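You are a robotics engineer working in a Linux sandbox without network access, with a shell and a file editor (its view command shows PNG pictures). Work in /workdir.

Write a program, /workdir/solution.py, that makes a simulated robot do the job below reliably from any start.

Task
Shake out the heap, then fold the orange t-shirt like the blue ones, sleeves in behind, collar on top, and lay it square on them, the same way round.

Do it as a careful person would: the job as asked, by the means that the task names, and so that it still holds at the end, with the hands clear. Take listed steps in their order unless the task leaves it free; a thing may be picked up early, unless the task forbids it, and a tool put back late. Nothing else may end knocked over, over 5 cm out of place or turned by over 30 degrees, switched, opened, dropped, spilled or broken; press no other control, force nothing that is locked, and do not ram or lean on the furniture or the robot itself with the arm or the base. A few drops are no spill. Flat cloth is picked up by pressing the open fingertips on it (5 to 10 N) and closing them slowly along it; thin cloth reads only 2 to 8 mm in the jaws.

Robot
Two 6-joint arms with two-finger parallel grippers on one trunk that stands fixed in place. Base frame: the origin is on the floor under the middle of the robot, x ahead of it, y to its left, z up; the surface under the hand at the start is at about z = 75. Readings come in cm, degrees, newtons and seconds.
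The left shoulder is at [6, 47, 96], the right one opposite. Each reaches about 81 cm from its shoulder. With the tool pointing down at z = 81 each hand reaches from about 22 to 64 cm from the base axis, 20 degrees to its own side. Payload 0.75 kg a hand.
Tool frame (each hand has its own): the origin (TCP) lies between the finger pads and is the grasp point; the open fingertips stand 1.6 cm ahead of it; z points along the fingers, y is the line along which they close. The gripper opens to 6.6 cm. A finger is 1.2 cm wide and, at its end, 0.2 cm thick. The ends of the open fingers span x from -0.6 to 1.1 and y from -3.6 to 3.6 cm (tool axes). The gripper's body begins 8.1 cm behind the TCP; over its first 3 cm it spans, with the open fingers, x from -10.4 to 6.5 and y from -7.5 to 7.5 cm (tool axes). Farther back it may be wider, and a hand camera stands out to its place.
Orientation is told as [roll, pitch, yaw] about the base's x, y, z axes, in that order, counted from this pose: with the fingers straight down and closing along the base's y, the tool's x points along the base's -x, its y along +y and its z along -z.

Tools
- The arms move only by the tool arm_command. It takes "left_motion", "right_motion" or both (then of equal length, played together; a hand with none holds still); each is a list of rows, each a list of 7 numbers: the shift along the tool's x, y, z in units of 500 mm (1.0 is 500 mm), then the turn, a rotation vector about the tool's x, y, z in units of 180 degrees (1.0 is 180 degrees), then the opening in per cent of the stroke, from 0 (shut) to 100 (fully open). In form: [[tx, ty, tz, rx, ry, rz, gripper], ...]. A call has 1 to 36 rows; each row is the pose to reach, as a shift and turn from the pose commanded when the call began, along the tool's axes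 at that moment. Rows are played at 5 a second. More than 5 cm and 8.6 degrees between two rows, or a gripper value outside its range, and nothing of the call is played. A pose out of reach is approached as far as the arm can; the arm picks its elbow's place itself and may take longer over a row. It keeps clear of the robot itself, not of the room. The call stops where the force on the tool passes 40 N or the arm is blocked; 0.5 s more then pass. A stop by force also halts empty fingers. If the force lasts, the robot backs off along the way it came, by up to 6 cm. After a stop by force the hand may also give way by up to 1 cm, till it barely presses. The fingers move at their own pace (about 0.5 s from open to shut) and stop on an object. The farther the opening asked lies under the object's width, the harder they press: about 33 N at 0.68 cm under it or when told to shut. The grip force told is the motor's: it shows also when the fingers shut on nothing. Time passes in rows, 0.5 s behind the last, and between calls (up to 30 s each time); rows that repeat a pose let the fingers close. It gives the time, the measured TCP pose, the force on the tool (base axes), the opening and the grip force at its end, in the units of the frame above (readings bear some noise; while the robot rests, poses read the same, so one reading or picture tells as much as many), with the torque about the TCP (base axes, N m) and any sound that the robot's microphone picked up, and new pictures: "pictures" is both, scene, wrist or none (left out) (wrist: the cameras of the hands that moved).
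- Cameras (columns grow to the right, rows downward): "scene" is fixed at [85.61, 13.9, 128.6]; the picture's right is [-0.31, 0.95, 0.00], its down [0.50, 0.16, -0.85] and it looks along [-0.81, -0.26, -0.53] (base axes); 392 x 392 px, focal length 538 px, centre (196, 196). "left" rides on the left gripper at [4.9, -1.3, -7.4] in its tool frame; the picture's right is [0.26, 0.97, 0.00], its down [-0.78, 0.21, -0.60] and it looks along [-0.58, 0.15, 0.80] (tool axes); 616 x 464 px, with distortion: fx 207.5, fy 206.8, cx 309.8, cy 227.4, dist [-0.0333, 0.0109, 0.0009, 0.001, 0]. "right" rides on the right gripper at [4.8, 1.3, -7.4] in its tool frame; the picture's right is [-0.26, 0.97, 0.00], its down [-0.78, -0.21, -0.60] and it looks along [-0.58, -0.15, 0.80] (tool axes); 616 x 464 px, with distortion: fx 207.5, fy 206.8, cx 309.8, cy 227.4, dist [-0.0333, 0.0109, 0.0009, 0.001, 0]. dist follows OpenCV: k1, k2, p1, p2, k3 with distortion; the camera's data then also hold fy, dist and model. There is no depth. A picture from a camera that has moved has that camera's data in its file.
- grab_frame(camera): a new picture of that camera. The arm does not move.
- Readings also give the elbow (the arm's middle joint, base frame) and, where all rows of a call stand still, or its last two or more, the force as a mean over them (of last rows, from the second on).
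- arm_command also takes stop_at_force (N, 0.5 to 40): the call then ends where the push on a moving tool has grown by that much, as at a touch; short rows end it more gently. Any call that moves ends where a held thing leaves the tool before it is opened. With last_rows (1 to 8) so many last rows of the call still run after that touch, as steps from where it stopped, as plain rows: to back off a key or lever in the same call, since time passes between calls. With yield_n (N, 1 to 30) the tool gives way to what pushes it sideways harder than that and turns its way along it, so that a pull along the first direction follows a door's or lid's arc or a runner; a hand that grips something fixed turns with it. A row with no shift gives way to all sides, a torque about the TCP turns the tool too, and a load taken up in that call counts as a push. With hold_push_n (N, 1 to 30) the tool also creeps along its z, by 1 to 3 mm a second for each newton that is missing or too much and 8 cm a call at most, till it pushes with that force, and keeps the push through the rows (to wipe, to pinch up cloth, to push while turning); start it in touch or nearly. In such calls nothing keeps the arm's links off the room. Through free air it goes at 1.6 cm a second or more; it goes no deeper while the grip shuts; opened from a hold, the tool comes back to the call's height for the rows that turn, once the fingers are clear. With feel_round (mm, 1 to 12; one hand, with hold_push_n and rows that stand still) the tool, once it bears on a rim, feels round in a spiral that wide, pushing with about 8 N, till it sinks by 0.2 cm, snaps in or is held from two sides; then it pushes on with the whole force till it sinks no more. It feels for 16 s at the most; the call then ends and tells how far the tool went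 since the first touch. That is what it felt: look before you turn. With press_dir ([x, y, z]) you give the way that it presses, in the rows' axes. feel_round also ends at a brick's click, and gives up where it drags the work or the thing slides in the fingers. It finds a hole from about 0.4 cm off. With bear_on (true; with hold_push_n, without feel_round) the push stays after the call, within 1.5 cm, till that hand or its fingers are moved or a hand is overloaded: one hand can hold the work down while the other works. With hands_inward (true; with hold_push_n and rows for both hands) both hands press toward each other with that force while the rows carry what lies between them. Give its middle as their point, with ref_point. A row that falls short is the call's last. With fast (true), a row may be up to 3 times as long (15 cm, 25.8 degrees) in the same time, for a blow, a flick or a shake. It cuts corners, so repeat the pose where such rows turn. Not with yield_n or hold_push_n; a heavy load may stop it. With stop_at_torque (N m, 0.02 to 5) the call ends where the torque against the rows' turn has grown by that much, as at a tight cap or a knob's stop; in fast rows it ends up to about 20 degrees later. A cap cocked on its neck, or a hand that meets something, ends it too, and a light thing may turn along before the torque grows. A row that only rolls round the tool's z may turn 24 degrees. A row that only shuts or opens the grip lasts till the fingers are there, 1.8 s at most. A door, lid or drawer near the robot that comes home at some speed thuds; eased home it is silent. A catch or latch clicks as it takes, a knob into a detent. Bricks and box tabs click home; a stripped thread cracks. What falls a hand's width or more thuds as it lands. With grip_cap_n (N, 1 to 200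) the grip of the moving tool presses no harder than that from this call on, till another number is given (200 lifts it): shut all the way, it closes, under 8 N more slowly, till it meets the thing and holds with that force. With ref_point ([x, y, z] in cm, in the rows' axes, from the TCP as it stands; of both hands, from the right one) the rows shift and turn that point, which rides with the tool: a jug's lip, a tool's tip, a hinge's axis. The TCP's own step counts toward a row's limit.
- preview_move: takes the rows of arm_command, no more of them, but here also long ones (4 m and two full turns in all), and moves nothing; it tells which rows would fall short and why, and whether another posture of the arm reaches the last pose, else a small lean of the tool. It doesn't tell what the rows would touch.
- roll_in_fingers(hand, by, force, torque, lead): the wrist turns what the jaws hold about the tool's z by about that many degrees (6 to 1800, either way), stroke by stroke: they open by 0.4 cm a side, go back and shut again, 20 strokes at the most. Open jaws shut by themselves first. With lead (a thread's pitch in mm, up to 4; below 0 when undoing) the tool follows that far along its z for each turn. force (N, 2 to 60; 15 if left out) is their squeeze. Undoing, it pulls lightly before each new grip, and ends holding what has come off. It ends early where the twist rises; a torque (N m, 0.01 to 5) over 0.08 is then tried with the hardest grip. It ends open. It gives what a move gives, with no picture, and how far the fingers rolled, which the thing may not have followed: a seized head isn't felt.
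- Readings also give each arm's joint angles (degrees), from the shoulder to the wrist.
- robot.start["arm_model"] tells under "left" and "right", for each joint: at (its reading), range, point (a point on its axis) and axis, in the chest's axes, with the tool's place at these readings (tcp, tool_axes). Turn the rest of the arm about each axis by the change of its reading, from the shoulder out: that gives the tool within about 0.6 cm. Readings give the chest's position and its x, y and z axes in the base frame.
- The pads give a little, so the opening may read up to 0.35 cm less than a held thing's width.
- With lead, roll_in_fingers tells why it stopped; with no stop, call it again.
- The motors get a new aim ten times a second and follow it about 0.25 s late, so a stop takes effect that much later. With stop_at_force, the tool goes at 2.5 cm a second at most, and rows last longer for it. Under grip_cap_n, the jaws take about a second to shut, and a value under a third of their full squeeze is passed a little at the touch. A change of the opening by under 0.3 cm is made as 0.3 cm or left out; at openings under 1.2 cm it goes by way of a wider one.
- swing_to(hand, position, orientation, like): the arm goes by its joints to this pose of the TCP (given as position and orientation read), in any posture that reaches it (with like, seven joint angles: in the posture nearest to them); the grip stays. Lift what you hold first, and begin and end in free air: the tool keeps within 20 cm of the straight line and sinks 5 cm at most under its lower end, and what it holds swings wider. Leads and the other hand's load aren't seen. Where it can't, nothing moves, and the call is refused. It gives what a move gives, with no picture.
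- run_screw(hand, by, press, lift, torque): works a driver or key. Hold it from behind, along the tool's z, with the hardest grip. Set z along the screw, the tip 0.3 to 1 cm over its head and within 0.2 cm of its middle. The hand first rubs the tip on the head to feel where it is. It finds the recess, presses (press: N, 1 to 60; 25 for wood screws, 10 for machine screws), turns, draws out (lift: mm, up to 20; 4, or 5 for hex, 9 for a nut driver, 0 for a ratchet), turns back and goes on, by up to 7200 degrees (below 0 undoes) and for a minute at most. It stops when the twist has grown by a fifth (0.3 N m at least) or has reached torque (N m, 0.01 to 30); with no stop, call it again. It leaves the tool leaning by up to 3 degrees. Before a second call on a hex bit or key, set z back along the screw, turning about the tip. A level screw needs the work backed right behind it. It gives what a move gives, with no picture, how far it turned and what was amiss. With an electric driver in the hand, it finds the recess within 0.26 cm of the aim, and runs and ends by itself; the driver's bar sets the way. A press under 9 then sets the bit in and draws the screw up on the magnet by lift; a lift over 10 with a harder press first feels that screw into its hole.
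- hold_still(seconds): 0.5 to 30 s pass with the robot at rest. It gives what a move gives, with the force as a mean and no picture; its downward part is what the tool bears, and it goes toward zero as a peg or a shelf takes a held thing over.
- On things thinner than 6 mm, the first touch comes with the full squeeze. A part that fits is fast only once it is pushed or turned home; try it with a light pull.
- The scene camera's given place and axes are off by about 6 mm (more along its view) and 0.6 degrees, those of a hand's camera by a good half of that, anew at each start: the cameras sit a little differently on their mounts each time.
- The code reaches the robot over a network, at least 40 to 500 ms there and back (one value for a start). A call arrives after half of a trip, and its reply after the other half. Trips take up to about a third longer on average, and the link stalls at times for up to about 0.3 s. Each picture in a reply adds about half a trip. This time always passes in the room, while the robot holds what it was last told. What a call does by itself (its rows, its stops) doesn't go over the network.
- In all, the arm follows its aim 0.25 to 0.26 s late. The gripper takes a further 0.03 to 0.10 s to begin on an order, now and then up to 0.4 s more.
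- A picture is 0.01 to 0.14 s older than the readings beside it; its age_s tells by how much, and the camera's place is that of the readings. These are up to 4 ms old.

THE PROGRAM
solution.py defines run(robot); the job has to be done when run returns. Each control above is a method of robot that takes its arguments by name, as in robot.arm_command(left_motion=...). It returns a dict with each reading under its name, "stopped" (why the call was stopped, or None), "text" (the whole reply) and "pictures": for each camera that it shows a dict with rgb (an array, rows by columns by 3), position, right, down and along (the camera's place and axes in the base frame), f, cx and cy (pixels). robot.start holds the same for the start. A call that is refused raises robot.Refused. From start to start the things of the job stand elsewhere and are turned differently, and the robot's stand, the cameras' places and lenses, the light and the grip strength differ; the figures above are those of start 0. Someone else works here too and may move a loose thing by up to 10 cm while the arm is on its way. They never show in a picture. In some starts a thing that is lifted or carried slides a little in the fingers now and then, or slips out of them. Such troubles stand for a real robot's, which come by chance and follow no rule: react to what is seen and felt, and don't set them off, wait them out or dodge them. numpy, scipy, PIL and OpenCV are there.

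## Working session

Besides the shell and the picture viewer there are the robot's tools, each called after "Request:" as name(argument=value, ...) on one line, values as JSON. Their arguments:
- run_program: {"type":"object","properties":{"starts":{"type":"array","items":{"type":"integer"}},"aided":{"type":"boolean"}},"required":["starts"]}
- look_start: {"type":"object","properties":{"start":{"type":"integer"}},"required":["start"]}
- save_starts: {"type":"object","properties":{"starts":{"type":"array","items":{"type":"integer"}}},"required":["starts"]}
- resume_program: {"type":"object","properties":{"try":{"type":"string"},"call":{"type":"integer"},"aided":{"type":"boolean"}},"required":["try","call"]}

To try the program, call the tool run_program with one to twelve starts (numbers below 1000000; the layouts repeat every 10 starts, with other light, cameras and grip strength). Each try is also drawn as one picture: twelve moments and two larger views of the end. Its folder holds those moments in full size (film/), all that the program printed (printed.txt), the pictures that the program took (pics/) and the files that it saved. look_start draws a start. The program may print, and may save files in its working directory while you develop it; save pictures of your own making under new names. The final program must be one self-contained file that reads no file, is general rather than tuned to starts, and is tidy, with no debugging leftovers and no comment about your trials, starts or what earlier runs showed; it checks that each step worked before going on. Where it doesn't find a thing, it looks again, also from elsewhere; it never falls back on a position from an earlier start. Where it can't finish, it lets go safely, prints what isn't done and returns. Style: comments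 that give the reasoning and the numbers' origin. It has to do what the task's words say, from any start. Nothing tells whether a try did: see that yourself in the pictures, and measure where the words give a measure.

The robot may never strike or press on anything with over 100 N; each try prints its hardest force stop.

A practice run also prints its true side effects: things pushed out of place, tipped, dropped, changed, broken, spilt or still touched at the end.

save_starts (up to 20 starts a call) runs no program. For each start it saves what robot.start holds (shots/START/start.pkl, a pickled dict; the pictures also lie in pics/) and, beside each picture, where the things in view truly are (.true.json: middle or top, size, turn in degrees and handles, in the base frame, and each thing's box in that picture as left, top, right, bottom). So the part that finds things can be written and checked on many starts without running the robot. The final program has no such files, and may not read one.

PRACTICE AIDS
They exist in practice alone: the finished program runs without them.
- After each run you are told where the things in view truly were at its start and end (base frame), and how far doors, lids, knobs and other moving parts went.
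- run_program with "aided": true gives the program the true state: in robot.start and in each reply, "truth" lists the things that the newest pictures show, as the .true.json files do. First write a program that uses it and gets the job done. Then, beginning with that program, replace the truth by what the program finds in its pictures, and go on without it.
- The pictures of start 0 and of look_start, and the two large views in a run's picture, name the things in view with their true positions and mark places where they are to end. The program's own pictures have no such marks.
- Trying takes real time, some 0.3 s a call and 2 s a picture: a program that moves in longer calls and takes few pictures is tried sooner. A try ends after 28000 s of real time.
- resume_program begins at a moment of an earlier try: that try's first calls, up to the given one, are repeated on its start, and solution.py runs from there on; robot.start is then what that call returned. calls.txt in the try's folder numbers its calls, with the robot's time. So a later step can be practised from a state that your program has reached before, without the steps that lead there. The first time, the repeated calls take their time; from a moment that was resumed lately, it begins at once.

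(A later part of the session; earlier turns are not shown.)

```bash
cd /workdir; cat src/27_shirt.py src/28_packet.py src/29_tow.py src/30_calib.py
```

```text
# ---------------------------------------------------------------- the shirt

@dataclass(frozen=True)
class Frame:
    """Axes on the table: u points to a garment's collar, v to the left of that."""
    origin: np.ndarray
    angle: float

    @property
    def u(self):
        return heading(self.angle)

    @property
    def v(self):
        return heading(self.angle + 90)

    def place(self, uv):
        return self.origin + np.asarray(uv, float) @ np.array([self.u, self.v])

    def local(self, xy):
        return (np.asarray(xy, float) - self.origin) @ np.array([self.u, self.v]).T


def mirror(half):
    """A whole outline from its left half."""
    half = np.array(half, float)
    return np.vstack([half, half[::-1] * [1, -1]])


# The outline of the shirt laid flat, as (u, v) in cm from the middle between
# the collar's tips: nape, collar's tip, shoulder seam, the cuff's upper and
# lower corners, armpit, the hem's corner.
SHIRT = mirror([(-1.5, 2.0), (0, 4.2), (-3.1, 10.8), (-9.3, 20.3), (-15.4, 16.3),
                (-14.0, 12.4), (-33.5, 12.4)])
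LENGTH = 33.5


def outline(mask):
    """Table coordinates along the mask's outline."""
    contours = cv2.findContours(np.uint8(mask), cv2.RETR_EXTERNAL, cv2.CHAIN_APPROX_NONE)[0]
    return MAP.place(max(contours, key=len)[:, 0])


def along_polygon(polygon):
    """Points about 1 cm apart on a polygon's sides, and the outward normals there."""
    points, normals = [], []
    for a, b in zip(polygon, np.roll(polygon, -1, 0)):
        count = round(np.linalg.norm(b - a))
        points += [a + (b - a) * (i + 0.5) / count for i in range(count)]
        normals += [unit([(b - a)[1], (a - b)[0]])] * count
    return np.array(points), np.array(normals)


class Lay:
    """How the shirt lies: the flat pattern, placed so that most of its edge meets the outline.

    A folded-over part only takes away from the outline, so the cloth has to
    lie inside the pattern, while the pattern may well stand out beyond it.
    """

    EDGE, NORMALS = along_polygon(SHIRT)

    def __init__(self, sight):
        self.mask = sight.piece("orange")
        self.cloth = MAP.xy[self.mask]
        self.distance = cv2.GaussianBlur(MAP.distance(self.mask), (0, 0), 2)
        self.outward = -np.dstack(np.gradient(self.distance)) * MAP.per_cm
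        self.frame = max((self.refined(frame) for frame in self.guesses()), key=self.score)
        self.off = self.meets(self.frame)[1]
        pattern = MAP.draw(self.frame.place(SHIRT))
        self.overlap = area(pattern & self.mask) / area(pattern | self.mask)
        inner = MAP.distance(self.mask) < -1.0
        self.face_up = area(inner & (sight.votes["yellow"] > 0.5 * sight.seen)) > 3

    def guesses(self):
        """The best few placings of a coarse search over all turns and shifts."""
        centre = self.cloth.mean(0)
        grid = Grid(centre[0] + np.array([-45, 45]), centre[1] + np.array([-45, 45]), 1.5)
        cloth = MAP.sample(self.mask, grid.xy)
        # Summed over the pattern, the Laplacian gives the length of shared edge.
        worth = 0.2 * cloth - 5.5 * cv2.Laplacian(cv2.GaussianBlur(cloth, (0, 0), 1.5), -1)
        small = Grid((-24, 24), (-24, 24), 1.5)
        found = []
        for angle in range(0, 360, 5):
            frame = Frame(0.5 * LENGTH * heading(angle), angle)
            scores = cv2.matchTemplate(worth, np.float32(small.draw(frame.place(SHIRT))), cv2.TM_CCORR)
            _, score, _, corner = cv2.minMaxLoc(scores)
            found.append((score, Frame(frame.origin + grid.place(corner) - 24, angle)))
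        return [frame for _, frame in sorted(found, key=lambda f: -f[0])[:16]]

    def meets(self, frame):
        """For each point of the pattern's edge: how well the outline runs there, and how far off."""
        points = frame.place(self.EDGE)
        normals = frame.place(self.NORMALS) - frame.origin
        off = MAP.sample(self.distance, points)
        facing = sum(MAP.sample(self.outward[..., i], points) * normals[:, i] for i in range(2))
        return np.exp(-(off / 1.3) ** 2) * np.clip(2 * facing - 1, 0, 1), off, points, normals

    def refined(self, frame):
        for _ in range(12):
            weight, off, points, normals = self.meets(frame)
            arms = points - frame.origin
            jac = np.c_[normals, arms[:, 0] * normals[:, 1] - arms[:, 1] * normals[:, 0]]
            step = np.linalg.solve(jac.T @ (weight[:, None] * jac) + np.diag([1, 1, 100]),
                                   -jac.T @ (weight * off))
            frame = Frame(frame.origin + step[:2], wrap(frame.angle + np.degrees(step[2])))
        return frame

    def score(self, frame):
        beyond = self.mask & (MAP.distance(MAP.draw(frame.place(SHIRT))) > 1.0)
        return self.meets(frame)[0].sum() - 0.3 * area(beyond)

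    def edge_at(self, uv, outward):
        """The place where the outline crosses the line through uv in this direction."""
        steps = np.arange(-4, 4, 0.1)
        line = self.frame.place(uv + steps[:, None] * unit(outward))
        inside = np.flatnonzero(MAP.sample(self.distance, line) < 0)
        if not len(inside):
            raise OutOfReach("the shirt's edge is not where its pattern has it")
        return line[inside[-1]]

    def shows(self, u, v):
        """Whether the outline follows the pattern round both (u, v) and (u, -v)."""
        near = [np.linalg.norm(self.EDGE - (u, side * v), axis=1) < 2.5 for side in (1, -1)]
        return (self.score(self.frame) > 38 and self.overlap > 0.5
                and all(np.abs(self.off[part]).mean() < 1.6 for part in near))

    @property
    def shows_shoulders(self):
        return self.shows(-2.5, 9.5)

    @property
    def shows_hem(self):
        return self.shows(-LENGTH, 10.5)

    def flat(self, slack):
        """The body has to match closely; the sleeves are tubes and may be short by slack."""
        sleeve = np.abs(self.EDGE[:, 1]) > 12.5
        return (self.overlap > 0.89 and np.abs(self.off[~sleeve]).max() < 2.2
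                and np.abs(self.off[sleeve]).max() < slack)

    @property
    def centre(self):
        return self.frame.place((-LENGTH / 2, 0))


class Packet:
    """A folded shirt that lies face up: its height, its axes and its outline.

    The print lies next to the fold, so it tells which end has the collar. The
    views agree on it only at its true height, which gives that height.
    """

    def __init__(self, views, colour, heights):
        sights = [Sight(views, height) for height in heights]
        prints = [sight.print_on(colour) for sight in sights]
        best = int(np.argmax([area(mask) for mask in prints]))
        if area(prints[best]) < 10:
            raise Trouble(f"no print shows on the {colour} shirt")
        self.top = heights[best]
        # Its edges are rounded, and stand out most 1 cm under the top.
        both = np.uint8(Sight(views, self.top - 1).piece(colour) | prints[best])
        self.mask = largest_piece(cv2.morphologyEx(both, cv2.MORPH_CLOSE, disc(1.4)) > 0)
        cloth, star = MAP.xy[self.mask], MAP.xy[prints[best]].mean(0)
        toward = azimuth(cloth.mean(0) - star)
        # Of all turns, the one in which the outline fills its box best.
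        frames = [Frame(cloth.mean(0), toward + off) for off in np.arange(-40, 40)]
        frame = min(frames, key=lambda f: np.prod(np.diff(self.bounds(f), axis=0)))
        low, high = self.bounds(frame)
        self.frame, self.size = Frame(frame.place((low + high) / 2), frame.angle), high - low
        self.star = self.frame.local(star)

    def neat(self, model, slack):
        """Whether it has the model's size, fills its box and shows its print in the middle.

        slack is for length and width. The blue shirts' collars are so rounded that
        they measure 0.6 cm short.
        """
        return ((np.abs(self.size - model.size - (0.6, 0)) < slack).all()
                and area(self.mask) > 0.86 * self.size.prod() and abs(self.star[1]) < 1.7)

    @property
    def collar_out(self):
        """The collar's end lies 12.3 cm from the print's middle; flipped back, 10 at the most."""
        return self.size[0] / 2 - self.star[0] > 10.9

    def sticks_out(self, model):
        """How far anything stands out beyond the line of either side or of the fold."""
        points = self.frame.local(outline(self.mask))
        # A lower half that shows along a whole side leaves that side straight,
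        # but too far from the print, which marks the middle of the upper half.
        worst = np.abs(points[:, 1] - self.star[1]).max() - model.size[1] / 2
        for axis, sign in ((1, 1), (1, -1), (0, -1)):
            out = sign * points[:, axis] - self.size[axis] / 2
            # The side's line is taken without the rounded corners.
            side = (out > -3) & (np.abs(points[:, 1 - axis]) < self.size[1 - axis] / 2 - 2)
            worst = max(worst, out.max() - np.median(out[side]) if side.any() else np.inf)
        return worst

    def gap(self, xy):
        """How far these places lie outside its box; below zero inside it."""
        return (np.abs(self.frame.local(xy)) - self.size / 2).max(-1)

    def bounds(self, frame):
        """Lower and upper (u, v) of the box round it, less bumps of 1 % of its area."""
        low, high = np.percentile(frame.local(MAP.xy[self.mask][::3]), [1, 99], axis=0)
        return np.array([low, high]) + np.outer([-0.02, 0.02], high - low)


# ---------------------------------------------------------------- towing

class Tow:
    """A way to draw a folded shirt along by a corner of its fold.

    Hung from one hand it would close into a cone. Drawn flat it keeps its shape
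    and follows like a trailer, and corner first it rides up the pile's edges as
    a bow does.
    """

    # A plate drawn at d from its middle turns about a point (d^2 + r^2) / d
    # behind the pinch, r being its radius of gyration: here d = 9 and r = 7.
    AXLE = 14.5

    def __init__(self, packet, pinch):
        self.packet, self.pinch = packet, pinch
        self.lead = azimuth(pinch)

    def axle(self, frame):
        return frame.place(self.pinch - self.AXLE * unit(self.pinch))

    def turned(self, frame, degrees):
        """The packet's frame, turned about the pinch."""
        angle = frame.angle + degrees
        return Frame(frame.place(self.pinch) - Frame(np.zeros(2), angle).place(self.pinch), angle)

    def way(self, goal, first, last, straight):
        """The packet's frames while its axle runs along a Bezier curve and then straight on."""
        start = self.packet.frame
        a, b = heading(start.angle + self.lead), heading(goal.angle + self.lead)
        end = self.axle(goal) - straight * b
        points = np.array([self.axle(start), self.axle(start) + first * a, end - last * b, end])
        t = np.linspace(0, 1, 25)[:, None]
        axles = np.hstack([(1 - t) ** 3, 3 * t * (1 - t) ** 2, 3 * t * t * (1 - t), t ** 3]) @ points
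        ahead = np.hstack([(1 - t) ** 2, 2 * t * (1 - t), t * t]) @ np.diff(points, axis=0)
        axles = np.vstack([axles, np.linspace(end, self.axle(goal), 8)[1:]])
        angles = [azimuth(v) - self.lead for v in [*ahead, *[b] * 7]]
        return [Frame(axle - self.axle(Frame(np.zeros(2), angle)), angle)
                for axle, angle in zip(axles, angles)]

    def cost(self, frames, room, pile, shoulder):
        """How much a way crowds other things, pulls sideways, or meets the pile askew."""
        rim = self.packet.size / 2 * list(itertools.product((-1, 0, 1), repeat=2))
        rims = np.array([frame.place(rim) for frame in frames])
        pinches = np.array([frame.place(self.pinch) for frame in frames])
        angles = np.array([frame.angle for frame in frames])
        steps = np.linalg.norm(np.diff(pinches, axis=0), axis=1)
        crowded = np.maximum(3 - MAP.sample(room, rims), 0).max(1)
        askew = np.maximum(-pile.gap(rims), 0).max(1) * np.abs(wrap(angles - angles[-1])) / 90
        stretch = np.maximum(np.linalg.norm(pinches - shoulder, axis=1) - 68, 0)
        sideways = np.radians(wrap(np.diff(angles))) * self.AXLE / np.maximum(steps, 1e-3)
        return steps @ (0.3 + 3 * sideways ** 4 + (crowded ** 2 + 2 * askew ** 2 + 0.2 * stretch ** 2)[1:])

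    def best_way(self, goal, *scene):
        ways = (self.way(goal, *shape) for shape in
                itertools.product(range(4, 45, 5), range(4, 45, 5), (8, 14, 20, 26)))
        return min(ways, key=lambda frames: self.cost(frames, *scene))

    def poses(self, frames, yaw, heights):
        """The hand's poses, 3 cm apart, from this yaw on; heights go by the way still to go."""
        places = np.array([frame.place(self.pinch) for frame in frames[::-1]])
        to_go = np.r_[0, np.cumsum(np.linalg.norm(np.diff(places, axis=0), axis=1))]
        yaws = yaw + np.unwrap([frame.angle - frames[0].angle for frame in frames], period=360)[::-1]
        marks = np.arange(0, to_go[-1] - 2, 3)[::-1]
        xs, ys, yaws = (np.interp(marks, to_go, values) for values in (*places.T, yaws))
        return [tip_pose(at((x, y), height), attitude(turned))
                for x, y, turned, height in zip(xs, ys, yaws, np.interp(marks, *np.transpose(heights)))]


# ---------------------------------------------------------------- calibration
# The readings are off by degrees, which is centimetres on the table. Most of
# it is a fixed offset in each joint, so it can be found from the wood grain
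# and marks of the table top, which have to coincide in all views.

def table_features(view):
    """Places and SIFT descriptors of marks on the table top."""
    grey = np.log(cv2.cvtColor(view.rgb, cv2.COLOR_RGB2GRAY) + 8.0)
    cloth = cv2.dilate(np.uint8(view.colours["orange"] | view.colours["blue"]), np.ones((7, 7)))
    top, usable = view.from_above([grey, view.clear * (1 - cloth)])
    usable = np.float32((usable > 0.99) & (view.slant() < 1.5))
    # Dividing by the local contrast takes out shadows and brings up faint grain.
    level = cv2.GaussianBlur(top * usable, (0, 0), 7) / (cv2.GaussianBlur(usable, (0, 0), 7) + 1e-3)
    detail = (top - level) * usable
    detail /= np.sqrt(cv2.GaussianBlur(detail ** 2, (0, 0), 10)) + 0.015
    image = np.uint8(np.clip(128 + 45 * detail, 0, 255))
    sift = cv2.SIFT_create(contrastThreshold=0.02, edgeThreshold=15)
    found = sift.detect(image, cv2.erode(np.uint8(usable), np.ones((9, 9))))
    # All top views have the same heading, so the descriptors stay upright.
    upright = [cv2.KeyPoint(x, y, k.size, 0, k.response, k.octave)
               for (x, y), k in {k.pt: k for k in found if k.size > 2.2}.items()]
    if not upright:
        return np.zeros((0, 2)), np.zeros((0, 128), np.float32)
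    upright, descriptors = sift.compute(image, upright)
    return MAP.place([k.pt for k in upright]), descriptors


def matching_marks(first, second, radius):
    """Pairs of places at which two views show the same mark."""
    (xy_a, looks_a), (xy_b, looks_b) = first, second
    if min(len(xy_a), len(xy_b)) < 10:
        return None
    unlike = ((looks_a ** 2).sum(1)[:, None] + (looks_b ** 2).sum(1) - 2 * looks_a @ looks_b.T)
    unlike[np.linalg.norm(xy_a[:, None] - xy_b, axis=2) > radius] = 1e9
    each = np.arange(len(xy_a))
    best, second_best = np.argpartition(unlike, 1, axis=1)[:, :2].T
    # Lowe's ratio test (0.8), and each must be the other's best match.
    good = ((unlike[each, best] < 0.64 * unlike[each, second_best])
            & (unlike[each, best] < 330 ** 2) & (unlike.argmin(0)[best] == each))
    a, b = xy_a[good], xy_b[best[good]]
    if len(a) < 8:
        return None
    homography, fitting = cv2.findHomography(a, b, cv2.RANSAC, 0.25)
    if homography is None or fitting.sum() < 8:
        return None
    return a[fitting.ravel() > 0], b[fitting.ravel() > 0]


def calibrate(arms, views):
    """Fit the arms' errors; returns the marks used and their median miss in pixels."""
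    spread = np.concatenate([arm.ERROR_SPREAD for arm in arms])

    def take_up(x):
        for arm, errors in zip(arms, np.split(x * spread, len(arms))):
            arm.errors = errors
        for view in views:
            view.locate()

    def misses(x, pairs):
        take_up(x)
        result = []
        for a, b, rays_a, rays_b in pairs:
            rays = rays_a @ a.axes.T
            marks = a.p + rays * ((TABLE_Z - a.p[2]) / rays[:, 2:])
            result.append((b.rays_to(marks[:, :2]) - rays_b) * b.lens[0, 0])
        return np.vstack(result)

    x = np.concatenate([arm.errors for arm in arms]) / spread
    # 6 degrees on each of two views 45 cm up make 10 cm; then a finer round.
    for radius in (10.0, 1.5):
        take_up(x)
        features = [table_features(view) for view in views]
        pairs = []
        for (a, marks_a), (b, marks_b) in itertools.combinations(zip(views, features), 2):
            found = matching_marks(marks_a, marks_b, radius)
            if found:
                pairs.append((a, b, a.rays_to(found[0]), b.rays_to(found[1])))
        if not pairs:
            return 0, np.inf
        for _ in range(10):
            miss = misses(x, pairs)
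            jac = np.stack([(misses(x + 1e-3 * e, pairs) - miss).ravel() / 1e-3
                            for e in np.eye(len(x))], 1)
            size = np.linalg.norm(miss, axis=1)
            scale = max(0.5, 1.5 * np.median(size))
            # Cauchy weights drop shadows and things that stand above the top.
            weight = np.repeat(1 / (scale ** 2 + size ** 2) / 2, 3)
            x = x - np.linalg.solve(jac.T @ (weight[:, None] * jac) + np.eye(len(x)),
                                    jac.T @ (weight * miss.ravel()) + x)
    size = np.linalg.norm(misses(x, pairs), axis=1)
    return int((size < 1.5).sum()), float(np.median(size))
```

```bash
cd /workdir; cat src/40_body.py src/45_hands.py
```

```text
# ---------------------------------------------------------------- moving

class Body:
    """Both arms. Moves are planned in true places and sent in the readings' terms."""

    def __init__(self, robot):
        self.robot, self.reply = robot, robot.start
        self.arms = {hand: Arm(self.reply["arm_model"][hand], self.reply["chest position"],
                               self.reply["chest axes"]) for hand in HANDS}
        self.opening = {hand: self.width(hand) for hand in HANDS}

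    def width(self, hand):
        return self.reply[hand + "_gripper_width"]

    def angles(self, hand):
        return np.radians(self.reply[hand + "_joint angles"])[self.arms[hand].joints]

    def reading(self, hand):
        """Place and axes of the TCP as the robot has them."""
        return self.arms[hand].forward(self.angles(hand))[:2]

    def pose(self, hand):
        """Where the hand truly is, with the opening that it was last told."""
        arm, q = self.arms[hand], self.angles(hand)
        p, axes = arm.forward(q + arm.errors[:6])[:2]
        return Pose(p + arm.errors[12:], axes, self.opening[hand])

    def rows(self, hand, way, counts, long_way):
        """Readings (place, axes, opening) along a way; None if a joint would pass its limit."""
        arm, q = self.arms[hand], self.angles(hand)
        result = []
        for leg, (a, b, count) in enumerate(zip(way, way[1:], counts)):
            for part in np.arange(1, count + 1) / count:
                pose = arm.eased(blend(a, b, part, long_way and leg == 0))
                q = arm.readings_for(pose, q)
                if q is None:
                    return None
                p, axes = arm.forward(q)[:2]
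                result.append((p + stand_lack(p, axes) * UP, axes, pose.opening))
        return result

    def plan(self, ways, step, fast):
        """Rows of equal number for the hands, each within the limits of one row."""
        ways = {hand: [self.pose(hand), *way] for hand, way in ways.items()}
        degrees = 25.0 if fast else 8.4
        counts = np.full(len(next(iter(ways.values()))) - 1, 12)
        long_way = {hand: self.rows(hand, way, counts, False) is None for hand, way in ways.items()}
        for attempt in range(8):
            rows = {hand: self.rows(hand, way, counts, long_way[hand]) for hand, way in ways.items()}
            size = np.zeros(counts.sum())
            for hand, poses in rows.items():
                if poses is None:
                    raise Trouble(f"the {hand} hand cannot reach {np.round(ways[hand][-1].tip)}")
                start = self.reading(hand)
                for i, (a, b) in enumerate(zip([start, *poses], poses)):
                    size[i] = max(size[i], np.linalg.norm(b[0] - a[0]) / step,
                                  np.degrees(np.linalg.norm(rotvec(a[1].T @ b[1]))) / degrees)
            worst = np.maximum.reduceat(size, np.cumsum(counts) - counts)
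            if attempt and worst.max() <= 1:
                return rows
            needed = np.clip(np.ceil(counts * worst), 1, 90).astype(int)
            counts = np.maximum(counts, needed) if attempt else needed
        raise Trouble("the way has a jump in it")

    def play(self, rows, **options):
        """Send rows that are given from the present pose; a call takes 36 at the most."""
        origin = {hand: self.reading(hand) for hand in rows}
        for first in range(0, len(next(iter(rows.values()))), 36):
            motions = {}
            for hand, poses in rows.items():
                p0, axes0 = origin[hand][:2]
                batch = poses[first:first + 36]
                motions[hand + "_motion"] = [
                    np.r_[axes0.T @ (p - p0) / 50, rotvec(axes0.T @ axes) / np.pi,
                          np.clip(100 * opening / STROKE, 0, 100)].tolist()
                    for p, axes, opening in batch]
                origin[hand], self.opening[hand] = batch[-1], batch[-1][2]
            try:
                self.reply = self.robot.arm_command(**motions, pictures="none", **options)
            except self.robot.Refused as refusal:
                raise Trouble(f"a move was refused ({refusal})") from refusal
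            if self.reply["stopped"]:
                raise Trouble(f"a move was stopped ({self.reply['stopped']})")

    def move(self, ways, step=4.8, rest=0, fast=False):
        """Take the hands through their poses together, step cm to a row of 0.2 s.

        Each move starts from the measured pose, so it also makes up for the
        sag and lag that the last one left.
        """
        rows = self.plan(ways, step, fast)
        self.play({hand: poses + poses[-1:] * rest for hand, poses in rows.items()},
                  **({"fast": True} if fast else {}))
        for hand, poses in rows.items():
            if np.linalg.norm(self.reading(hand)[0] - poses[-1][0]) > 4.5:
                raise Trouble(f"the {hand} hand has not arrived")

    def grip(self, openings, **options):
        """Keep the hands where they are and run their fingers through these openings."""
        self.play({hand: [(*self.reading(hand), opening) for opening in steps]
                   for hand, steps in openings.items()}, **options)

    def view(self, hand):
        picture = self.robot.grab_frame(camera=hand)["pictures"][hand]
        return View(picture, self.arms[hand], self.angles(hand))


# ---------------------------------------------------------------- hands on cloth

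EMPTY = 0.1      # shut on nothing the jaws read 0.0, on two layers 0.2


def yaw_of(axes):
    """The yaw of a tool attitude, whichever way it leans."""
    return azimuth(-(turn(swing(axes[:, 2], -UP)) @ axes)[:, 0])


@dataclass(frozen=True)
class Bite:
    """A pinch across an edge: one finger depth cm inside it, the other outside."""
    edge: np.ndarray
    inward: float
    depth: float = 2.2
    opening: float = 3.4


class Hands(Body):
    """Looking at cloth, and picking it up and putting it down."""

    room = None     # map of the distance from the nearest other thing or the table's edge

    @staticmethod
    def mirrored(hand, x, y, z, yaw, lean, toward):
        """A pose given for the right hand, or its mirror image for the left."""
        m = -SIDE[hand]
        return Pose(np.array([x, m * y, z], float), attitude(m * yaw, lean, m * toward))

    def parked(self, hand):
        return self.mirrored(hand, 30, -36, 108, 30, 10, 30)

    def park(self):
        """Take the hands aside one by one; if they are crossed, the first gets a second turn."""
        for hand in (*HANDS, HANDS[0]):
            if np.linalg.norm(self.pose(hand).p - self.parked(hand).p) > 4.5:
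                with contextlib.suppress(Trouble):
                    self.move({hand: [self.parked(hand)]})

    def alone(self, ways):
        """These ways, and for a hand that has none, one that takes it aside."""
        legs = len(next(iter(ways.values())))
        return {hand: ways.get(hand, [self.parked(hand)] * legs) for hand in HANDS}

    def overlook(self, hand, xy, yaw, distance=35, least=12):
        """A pose that points at a place from above, leaning no more than reach needs."""
        arm = self.arms[hand]
        toward = azimuth(xy - arm.shoulder[:2])
        for lean in range(least, 80, 3):
            axes = attitude(yaw, lean, toward)
            pose = tip_pose(at(xy, 0) - distance * axes[:, 2], axes)
            if arm.reaches(pose):
                break
        return pose

    def views_from(self, poses):
        self.move({hand: [pose] for hand, pose in poses.items()}, rest=1)
        return [self.view(hand) for hand in poses]

    def survey(self, centre, size=1.0):
        """Four views round a place. The fingers leave each camera a strip 25 cm deep."""
        views, centre = [], np.clip(centre, (28, -24), (54, 24))
        for spots in ({"left": ((10, 6), -15), "right": ((-10, -6), 15)},
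                      {"left": ((0, 13), -105), "right": ((0, -13), 105)}):
            views += self.views_from({hand: self.overlook(hand, centre + size * np.array(shift), yaw)
                                      for hand, (shift, yaw) in spots.items()})
        return views

    def fits(self, hand, pose, partner=None):
        """Whether a hand can work at this pose, clear of table, stand and partner hand."""
        arm = self.arms[hand]
        if not (arm.reaches(pose) and arm.reaches(pose.moved(4 * UP))):
            return False
        fingers = pose.tip[:2] + np.outer([-0.5, 0.5], pose.opening * pose.axes[:2, 1])
        if pose.tip[2] < TABLE_Z + 1 and MAP.sample(self.room, fingers).min() < 0.5:
            return False
        if bulk(pose)[:, 2].min() < TABLE_Z + 3:
            return False
        if partner is not None:
            gap = partner - pose.tip[:2]
            if ((bulk(pose)[:, :2] - pose.tip[:2]) @ unit(gap)).max() > np.linalg.norm(gap) / 2 - 1.2:
                return False
        q = arm.posture(pose)
        return q is not None and stand_lack(*arm.forward(q)[:2]) == 0

    def stance(self, hand, bite, partner=None, height=0.0, slack=45):
        """The open hand's pose for a bite, and the way that its outer finger closes.

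        It leans only about the closing line, so that both fingertips touch.
        """
        ahead = azimuth(bite.edge - self.arms[hand].shoulder[:2] if partner is None
                        else partner - bite.edge)
        options = [(abs(off) + 0.5 * abs(lean) + 0.15 * abs(wrap(bite.inward + off + side - ahead)),
                    bite.inward + off, side, lean)
                   for off in range(-slack, slack + 1, 15) for side in (90, -90)
                   for lean in range(-25, 41, 5)]
        for _, inward, side, lean in sorted(options):
            middle = bite.edge + heading(inward) * (bite.depth - bite.opening / 2)
            pose = tip_pose(at(middle, height), attitude(inward + side, lean, inward + side), bite.opening)
            if self.fits(hand, pose, partner):
                return pose, heading(inward)
        raise OutOfReach(f"the {hand} hand cannot pinch at {np.round(bite.edge)}")

    def landing(self, hand, xy, yaw, partner):
        """A pose just over a place with about this yaw, so that what is held isn't twisted.

        Near the robot's stand the hand has to stay higher, or tilt away from it.
        """
        options = [(abs(off) + 0.3 * abs(lean) + 8 * height + tilt, yaw + off, lean, height, tilt)
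                   for off in range(-20, 21, 10) for lean in range(-25, 41, 5)
                   for height in (3, 4, 5, 6) for tilt in (0, 12, 24)]
        for _, turned, lean, height, tilt in sorted(options):
            pose = tip_pose(at(xy, height), turn([0, np.radians(tilt), 0]) @ attitude(turned, lean, turned))
            if self.fits(hand, pose, partner):
                return pose
        raise OutOfReach(f"the {hand} hand cannot lay cloth at {np.round(xy)}")

    def pinch(self, stances, clearance=4.0, alone=False):
        """Press the open fingertips down, shut them along the cloth and lift it a little."""
        ways = {hand: [pose.moved((clearance + 5) * UP), pose.moved(clearance * UP)]
                for hand, (pose, _) in stances.items()}
        self.move(self.alone(ways) if alone else ways)
        self.move({hand: [pose.moved(UP)] for hand, (pose, _) in stances.items()}, step=2.5)
        # Told 6 N, the soft joints give 7 to 10.
        self.grip({hand: [pose.opening] * 4 for hand, (pose, _) in stances.items()}, hold_push_n=6)
        # The outer finger goes 70 % of the way, so that it gathers the very edge.
        rows, held = {}, {}
        for hand, (pose, inward) in stances.items():
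            p, axes = self.reading(hand)
            shift = np.r_[0.2 * pose.opening * inward, 0]
            parts = np.minimum(np.arange(1, 8) / 6, 1)
            rows[hand] = [(p + part * shift, axes, (1 - part) * pose.opening) for part in parts]
            held[hand] = pose.moved(shift).opened(0.0)
        self.play(rows)
        self.move({hand: [pose.moved(3 * UP)] for hand, pose in held.items()})
        if not all(self.holds(hand) for hand in held):
            self.let_go({hand: -inward for hand, (_, inward) in stances.items()})
            raise Missed("a pinch caught no cloth")
        return held

    def holds(self, hand):
        return self.opening[hand] == 0 and self.width(hand) >= EMPTY

    def carry(self, ways, **options):
        self.move(ways, **options)
        if not all(self.holds(hand) for hand in ways):
            raise Trouble("the cloth has slipped out of the fingers")

    def shake(self, hands):
        """Two sharp dips of 8 cm, which let folds that cling fall open."""
        self.carry({hand: [self.pose(hand).moved(-8 * dip * UP) for dip in (1, 1, 0, 0) * 2]
                    for hand in hands}, step=14, fast=True, rest=2)

    def turn_over(self, held, ends, arc):
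        """Carry pinched edges over to their end poses; arc lists parts of the way and heights."""
        ways = {}
        for hand, end in ends.items():
            poses = [blend(held[hand], end, part) for part, _ in arc]
            ways[hand] = [tip_pose(at(pose.tip, max(height, pose.tip[2] - TABLE_Z)), pose.axes)
                          for pose, (_, height) in zip(poses, arc)] + [end]
        self.carry(ways, step=3, rest=1)

    def let_go(self, aways, opening=3.0):
        """Open, stroke the pinched edge down the way it should fall, and rise."""
        if not aways:
            return
        self.grip({hand: [opening] for hand in aways})
        try:
            self.move({hand: [self.pose(hand).moved(np.r_[away, rise]) for rise in (1.5, 8)]
                       for hand, away in aways.items()}, step=3)
        except Trouble:
            # Next to its stand the robot may not allow the stroke.
            for hand in aways:
                self.rise(hand)

    def rise(self, hand):
        """Open a hand and take it straight up. This needs no plan, so it can always be done."""
        p, axes = self.reading(hand)
        with contextlib.suppress(Trouble):
            self.play({hand: [(p + 3 * max(row, 0) * UP, axes, 4.0) for row in range(-1, 5)]})
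```

```bash
cd /workdir; sed -n 1,290p src/50_job.py
```

```text
# ---------------------------------------------------------------- the job

# Right-hand poses (x, y, z, yaw, lean, toward) that work every joint and
# together see the whole table.
LOOKOUTS = [(30, -20, 108, 0, 0, 0), (40, -15, 100, 45, 10, 45), (36, -18, 100, 90, 30, 90),
            (45, -20, 100, 185, 10, 45), (38, -40, 100, 0, 0, 0), (30, -25, 112, 30, 15, 30)]

# Points to hang the shirt from, as (u, v) and the way that their edge faces.
SHOULDERS, BESIDE_COLLAR, HEM = (-3.3, 11.2, 1), (-2.0, 8.5, 1), (-LENGTH, 10.5, -1)

# Half widths to fold to. The blue shirts are 16.3 cm wide, and the loops of the
# side folds spread by 0.7 cm under the upper half. The hem is to lie hidden.
HALF, HEM_HALF = 7.8, 7.3
# What a side fold takes up: the cloth in the fingers and in the fold's loop. The
# second sleeve lies on top of the first and slides back a little.
SLEEVE_LOOPS, HEM_LOOP = (3.2, 2.6), 2.8
# The collar's tips are laid this far beyond the hem. They spring out 2 cm more when let
# go, which hides the hem and makes the packet as long as the blue ones (17.8 cm).
OVERHANG = 1.0
PILE_HEIGHT = 4.0       # two shirts of 2 cm

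# What the task allows in size and edges, and in sticking out. A turn of 10 degrees
# moves the corners by 1.5 cm.
TOLERANCE, STICKING_OUT, ASKEW = 2.5, 1.5, 10.0
# The share of these that each attempt may use. While attempts are left, up to a
# fifth is kept in hand for the error of measuring.
SHARES = (0.8, 0.8, 0.8, 0.85, 0.9, 1.0)

# Arcs, as part of the way and height. A side's is lower than a half circle, so that
# the fold rolls and nothing is dragged; its heights are shares of the way's length.
SIDE_ARC = np.array([(0.12, 0.3), (0.29, 0.37), (0.5, 0.4), (0.71, 0.37), (0.88, 0.28)])
# The shoulders' arc is in cm: high enough not to drag the strip along the table, and low
# enough that the upper half never hangs upright, when the top sleeve would fall out.
HALF_ARC = [(0.1, 6), (0.29, 8.3), (0.5, 9), (0.71, 9), (0.88, 7.5)]

# The outline to be expected with both sides folded in.
STRIP = mirror([(0, 4.2), (-1.6, HALF), (-LENGTH, HEM_HALF)])

# The towed corner's height by the way it has still to go. At 14 cm the edges
# behind it clear the pile, so they don't shove the top shirt, while the last
# corner still rests on the table, so the layers don't fall apart.
CLIMB = [(0, PILE_HEIGHT + 2.5), (4, 10), (10, 14), (22, 14), (36, 3.5)]


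def bluntness(mask, points, radius):
    """The share of cloth in a disc round each point: a half on an edge, a quarter at a corner."""
    return MAP.sample(cv2.filter2D(np.float32(mask), -1, disc(radius) / disc(radius).sum()), points)


def end_bite(mask, point):
    """A bite on the outline at this point, closing toward the cloth next to it."""
    cloth = MAP.xy[mask]
    near = cloth[np.linalg.norm(cloth - point, axis=1) < 5]
    return Bite(point, azimuth(near.mean(0) - point), 2.6, 3.8)


def aloft(hand, centre, aside, height, lean, yaw=None):
    """A holding pose, so far to the hand's own side of a place, leaning toward the other hand."""
    inward = -90 * SIDE[hand]
    return tip_pose(at(centre + [0, SIDE[hand] * aside], height),
                    attitude(inward if yaw is None else yaw, lean, inward))


def span(points, low, high):
    """Middle and half width, along v, of the (u, v) points between these two u."""
    across = points[(points[:, 0] > low) & (points[:, 0] < high), 1]
    if not len(across):
        raise Trouble("the shirt has not stayed flat")
    return (across.max() + across.min()) / 2, np.ptp(across) / 2


def side_folds(frame, mask, side, loop):
    """What still stands out on this side of an outline: its hem's corner, its sleeve, or both.

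    A fold is a point of the edge and where it has to go. An edge that lay at v
    comes to lie at 2 * half - v, and the fold's loop and the bite take up some more.
    The hem goes first: the sleeve alone would leave its corner standing on edge.
    """
    points, folds = frame.local(outline(mask)), []
    middle, half = span(points, -2 * LENGTH, -29)
    # Nearer in, the corner has come over already; a pinch would only roll the strip.
    if half + side * middle > 10 or (half > HALF + 0.8 and side * middle > 0):
        # The whole fingertip has to come on the cloth, so 2.5 cm up from the corner.
        low = points[points[:, 0] < -24]
        corner = low[(side * low[:, 1] - 0.5 * low[:, 0]).argmax()]
        above = low[np.abs(low[:, 0] - corner[0] - 2.5) < 1]
        edge = above[(side * above[:, 1]).argmax()] if len(above) else corner
        # Lifted there, the side draws the shirt toward its hem, unless the hand gives way.
        folds.append(frame.place([edge, (edge[0] + 1.5, side * (2 * HEM_HALF + HEM_LOOP - 12.4))]))
    tip = points[(side * points[:, 1] - 0.1 * points[:, 0]).argmax()]
    if side * tip[1] > 15:
        folds.append(frame.place([tip, (tip[0], side * (2 * HALF + loop) - tip[1])]))
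    return folds


class Job:
    def __init__(self, robot):
        self.hands = Hands(robot)
        self.free = None     # map of the table's clear parts
        self.bench = None    # middle of the place where the shirt is folded
        self.shirt = None    # where the shirt was last seen
        self.pile = None     # the top blue shirt as it was last seen
        self.picks = 0       # how often the heap has been picked at
        self.step = "finding the shirt and the pile"

    # ------------------------------------------------------------ looking round

    def look_round(self, shift):
        """Calibrate the arms, find shirt and pile, and choose the place to fold."""
        hands, views = self.hands, []
        for hand in HANDS:
            for lookout in LOOKOUTS:
                hands.move(hands.alone({hand: [hands.mirrored(hand, *lookout).moved(shift)]}), rest=1)
                views.append(hands.view(hand))
        marks, miss = calibrate(list(hands.arms.values()), views)
        if marks < 100 or miss > 1.5:
            raise Trouble("the arms could not be calibrated")
        sight = Sight(views, 1.0)
        shirt, pile = sight.piece("orange"), sight.piece("blue")
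        if min(area(shirt), area(pile)) < 50:
            raise Trouble("the shirt or the pile is not to be seen")
        self.shirt = MAP.xy[shirt].mean(0)
        # The heap's picture spills over the table round it.
        spill = np.uint8((sight.votes["orange"] > 0) & (MAP.distance(shirt) < 6))
        self.free = np.zeros(MAP.shape, bool)
        self.note_free(sight.bare | (cv2.dilate(spill | shirt, disc(1)) > 0))
        self.choose_bench()
        self.look_at_pile(MAP.xy[pile].mean(0))

    def note_free(self, mask):
        """Add to the clear table; specks and seams under 1.6 cm don't count as things."""
        self.free |= mask
        self.hands.room = MAP.distance(cv2.morphologyEx(np.uint8(self.free), cv2.MORPH_CLOSE, disc(0.8)) == 0)

    def choose_bench(self):
        """The place where the flat shirt, collar away, has room and its far end is in reach."""
        hands, edge = self.hands, Lay.EDGE + [LENGTH / 2, 0]
        # The shirt lands within 1.5 cm of its aim, and at the collar a finger goes 1 cm beyond it.
        margin = np.where(Lay.EDGE[:, 0] > -2, 3.0, 2.2)

        def cost(centre):
            cramped = np.maximum(margin - MAP.sample(hands.room, centre + edge), 0)
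            # A hand pinches up to 71 cm from its shoulder, but awkwardly beyond 65.
            far = [np.linalg.norm(centre + (14, 5.5 * SIDE[hand]) - hands.arms[hand].shoulder[:2])
                   for hand in HANDS]
            return ((cramped ** 2).sum() + 0.15 * max(max(far) - 65, 0) ** 2
                    + 0.4 * abs(centre[0] - 42) + 0.05 * abs(centre[1]))

        # Nearer than x = 37, the robot's stand is in the way of the hands at the hem.
        self.bench = min((np.array([x, y], float) for x in np.arange(37, 46, 0.5) for y in range(-14, 15)),
                         key=cost)

    def look(self, size=1.0):
        """Survey the shirt where it should be, and from farther off if it is not there."""
        for centre, spread in ((self.shirt, size), (self.bench, 1.6), (self.pile.frame.origin, 1.6)):
            for _ in range(2):
                sight = Sight(self.hands.survey(centre, spread), self.floor(centre) + 0.5)
                mask = sight.piece("orange")
                if area(mask) < 50:
                    break
                self.shirt = MAP.xy[mask].mean(0)
                if np.linalg.norm(self.shirt - centre) < 12:
                    break
                centre, spread = self.shirt, size
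            if area(mask) >= 50:
                return sight
        raise Trouble("the shirt is not to be seen")

    def pile_hand(self, xy):
        return "right" if xy[1] < self.bench[1] else "left"

    def pile_views(self, xy):
        """Three views round the pile, which only one hand reaches."""
        hands, hand = self.hands, self.pile_hand(xy)
        views = []
        for yaw in (105, 15, -75):
            hands.move(hands.alone({hand: [hands.overlook(hand, xy, -SIDE[hand] * yaw, 36, 0)]}), rest=1)
            views.append(hands.view(hand))
        return views

    def look_at_pile(self, xy):
        """Measure the pile, from right above it, and note the clear table round it."""
        for _ in range(3):
            views = self.pile_views(xy)
            self.pile = Packet(views, "blue", np.arange(3, 4.6, 0.5))
            if np.linalg.norm(self.pile.frame.origin - xy) < 5:
                self.note_free(Sight(views).bare)
                return
            xy = self.pile.frame.origin
        raise Trouble("the pile cannot be measured")

    def floor(self, xy):
        """Height of what the shirt lies on at a place."""
        return PILE_HEIGHT if self.pile and self.pile.gap(xy) < 1 else 0.0

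    # ------------------------------------------------------------ shaking out

    def pick_from_heap(self, mask):
        """Pinch an end that sticks out of the heap; another one at each new attempt."""
        points = outline(mask)[::3]
        order = np.argsort(bluntness(mask, points, 7) + 0.004 * points[:, 0])
        ends = []
        for point in points[order]:
            if all(np.linalg.norm(point - end) > 8 for end in ends):
                ends.append(point)
        ends = np.roll(ends[:3], -self.picks, 0)
        self.picks += 1
        for end in ends:
            with contextlib.suppress(OutOfReach):
                return self.pinch_end(sorted(HANDS, key=lambda h: -SIDE[h] * (end - self.shirt)[1]),
                                      end_bite(mask, end))
        raise Trouble("no end of the heap is within reach")

    def pinch_end(self, choice, bite):
        """Take a bite with the first of these hands that reaches it; give that hand and its pose."""
        for hand in choice:
            with contextlib.suppress(OutOfReach):
                stance = self.hands.stance(hand, bite, height=self.floor(bite.edge))
                return hand, self.hands.pinch({hand: stance}, clearance=7, alone=True)[hand]
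        raise OutOfReach(f"no hand can pinch at {np.round(bite.edge)}")

    @property
    def lane(self):
        """Middle of the line across the table on which the shirt is trailed; both hands reach it."""
        return np.array([self.bench[0] - 6, self.bench[1] / 3])

    def trail(self, hand, held):
        """Shake the shirt by one point and lay its lowest end out toward the other hand.

        Gives a bite on that end, and its distance from the holding hand.
        """
        hands, other, lane = self.hands, OTHER[hand], self.lane
        # It hangs up to 42 cm long.
        hands.carry({hand: [held.moved(15 * UP), aloft(hand, lane, 0, 47, 45)]})
        hands.shake([hand])
        hands.carry({hand: [aloft(hand, lane, *row) for row in ((-11, 45, 55), (-10, 39, 50), (19, 17, 30))]},
                    step=3.5, rest=1)
        spot = lane + [0, SIDE[other] * 12]
        views = [hands.views_from({other: hands.overlook(other, spot + shift, SIDE[hand] * yaw, 28)})[0]
                 for shift, yaw in (((0, 0), 105), ((4, 0), 15))]
        mask = Sight(views).piece("orange")
        if area(mask) < 20:
            raise Trouble("the trailing end is not to be seen")
        points = outline(mask)
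        # What lies behind the holding hand is only the picture of the raised cloth.
        offsets = points - hands.pose(hand).tip[:2]
        length = np.linalg.norm(offsets, axis=1) * (SIDE[other] * offsets[:, 1] > 0)
        # A sleeve may lie aside, a little shorter than the shoulder; its tip is the sharper.
        tip = points[(length - 25 * bluntness(mask, points, 5)).argmax()]
        return end_bite(mask, tip), length.max()

    def shake_out(self, hand, held):
        """Open the heap: the lowest point of a hanging cloth is always one of its ends.

        Held by two opposite ends, a hem corner and a sleeve, the shirt hangs
        folded once along that line, and laid down it shows both shoulders.
        """
        hands = self.hands
        self.shirt = self.lane
        for _ in range(3):
            bite, length = self.trail(hand, held)
            other = OTHER[hand]
            if length > 26:
                break
            # From end to end the trail is about 30 cm long. A shorter one means that the
            # first point was no end, so the new one takes its place.
            hands.carry({hand: [aloft(hand, self.lane, 19, 6, 30)]})
            hands.let_go({hand: [0, 0]})
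            hand, held = self.pinch_end([other, hand], bite)
        else:
            raise Trouble("the shirt does not hang long")
        held = hands.pinch({other: hands.stance(other, bite)})[other]
        hands.carry({other: [held.moved(12 * UP)]})
        # The ends are 41 cm apart, less the two pinches.
        hands.carry({h: [aloft(h, self.bench - [2, 0], 17.5, 33, 45)] for h in HANDS})
        hands.shake(HANDS)
        hands.carry({h: [aloft(h, self.bench + [dx, 0], 17.5, height, 30) for dx, height in
                         ((11, 29), (10, 23), (-13, 3))] for h in HANDS}, step=4, rest=1)
        hands.let_go({h: [0, 2 * SIDE[h]] for h in HANDS}, 4.0)

    def hang_and_lay(self, lay, centre, u, v, outward):
        """Lift the shirt by two points of its top or bottom edge, shake it and lay it collar away.

        outward is 1 for the shoulders and -1 for the hem.
        """
        hands = self.hands
        edges = sorted((lay.edge_at((u, side * v), (outward, 0)) for side in (1, -1)), key=lambda p: -p[1])
        edges = dict(zip(HANDS, edges))
```

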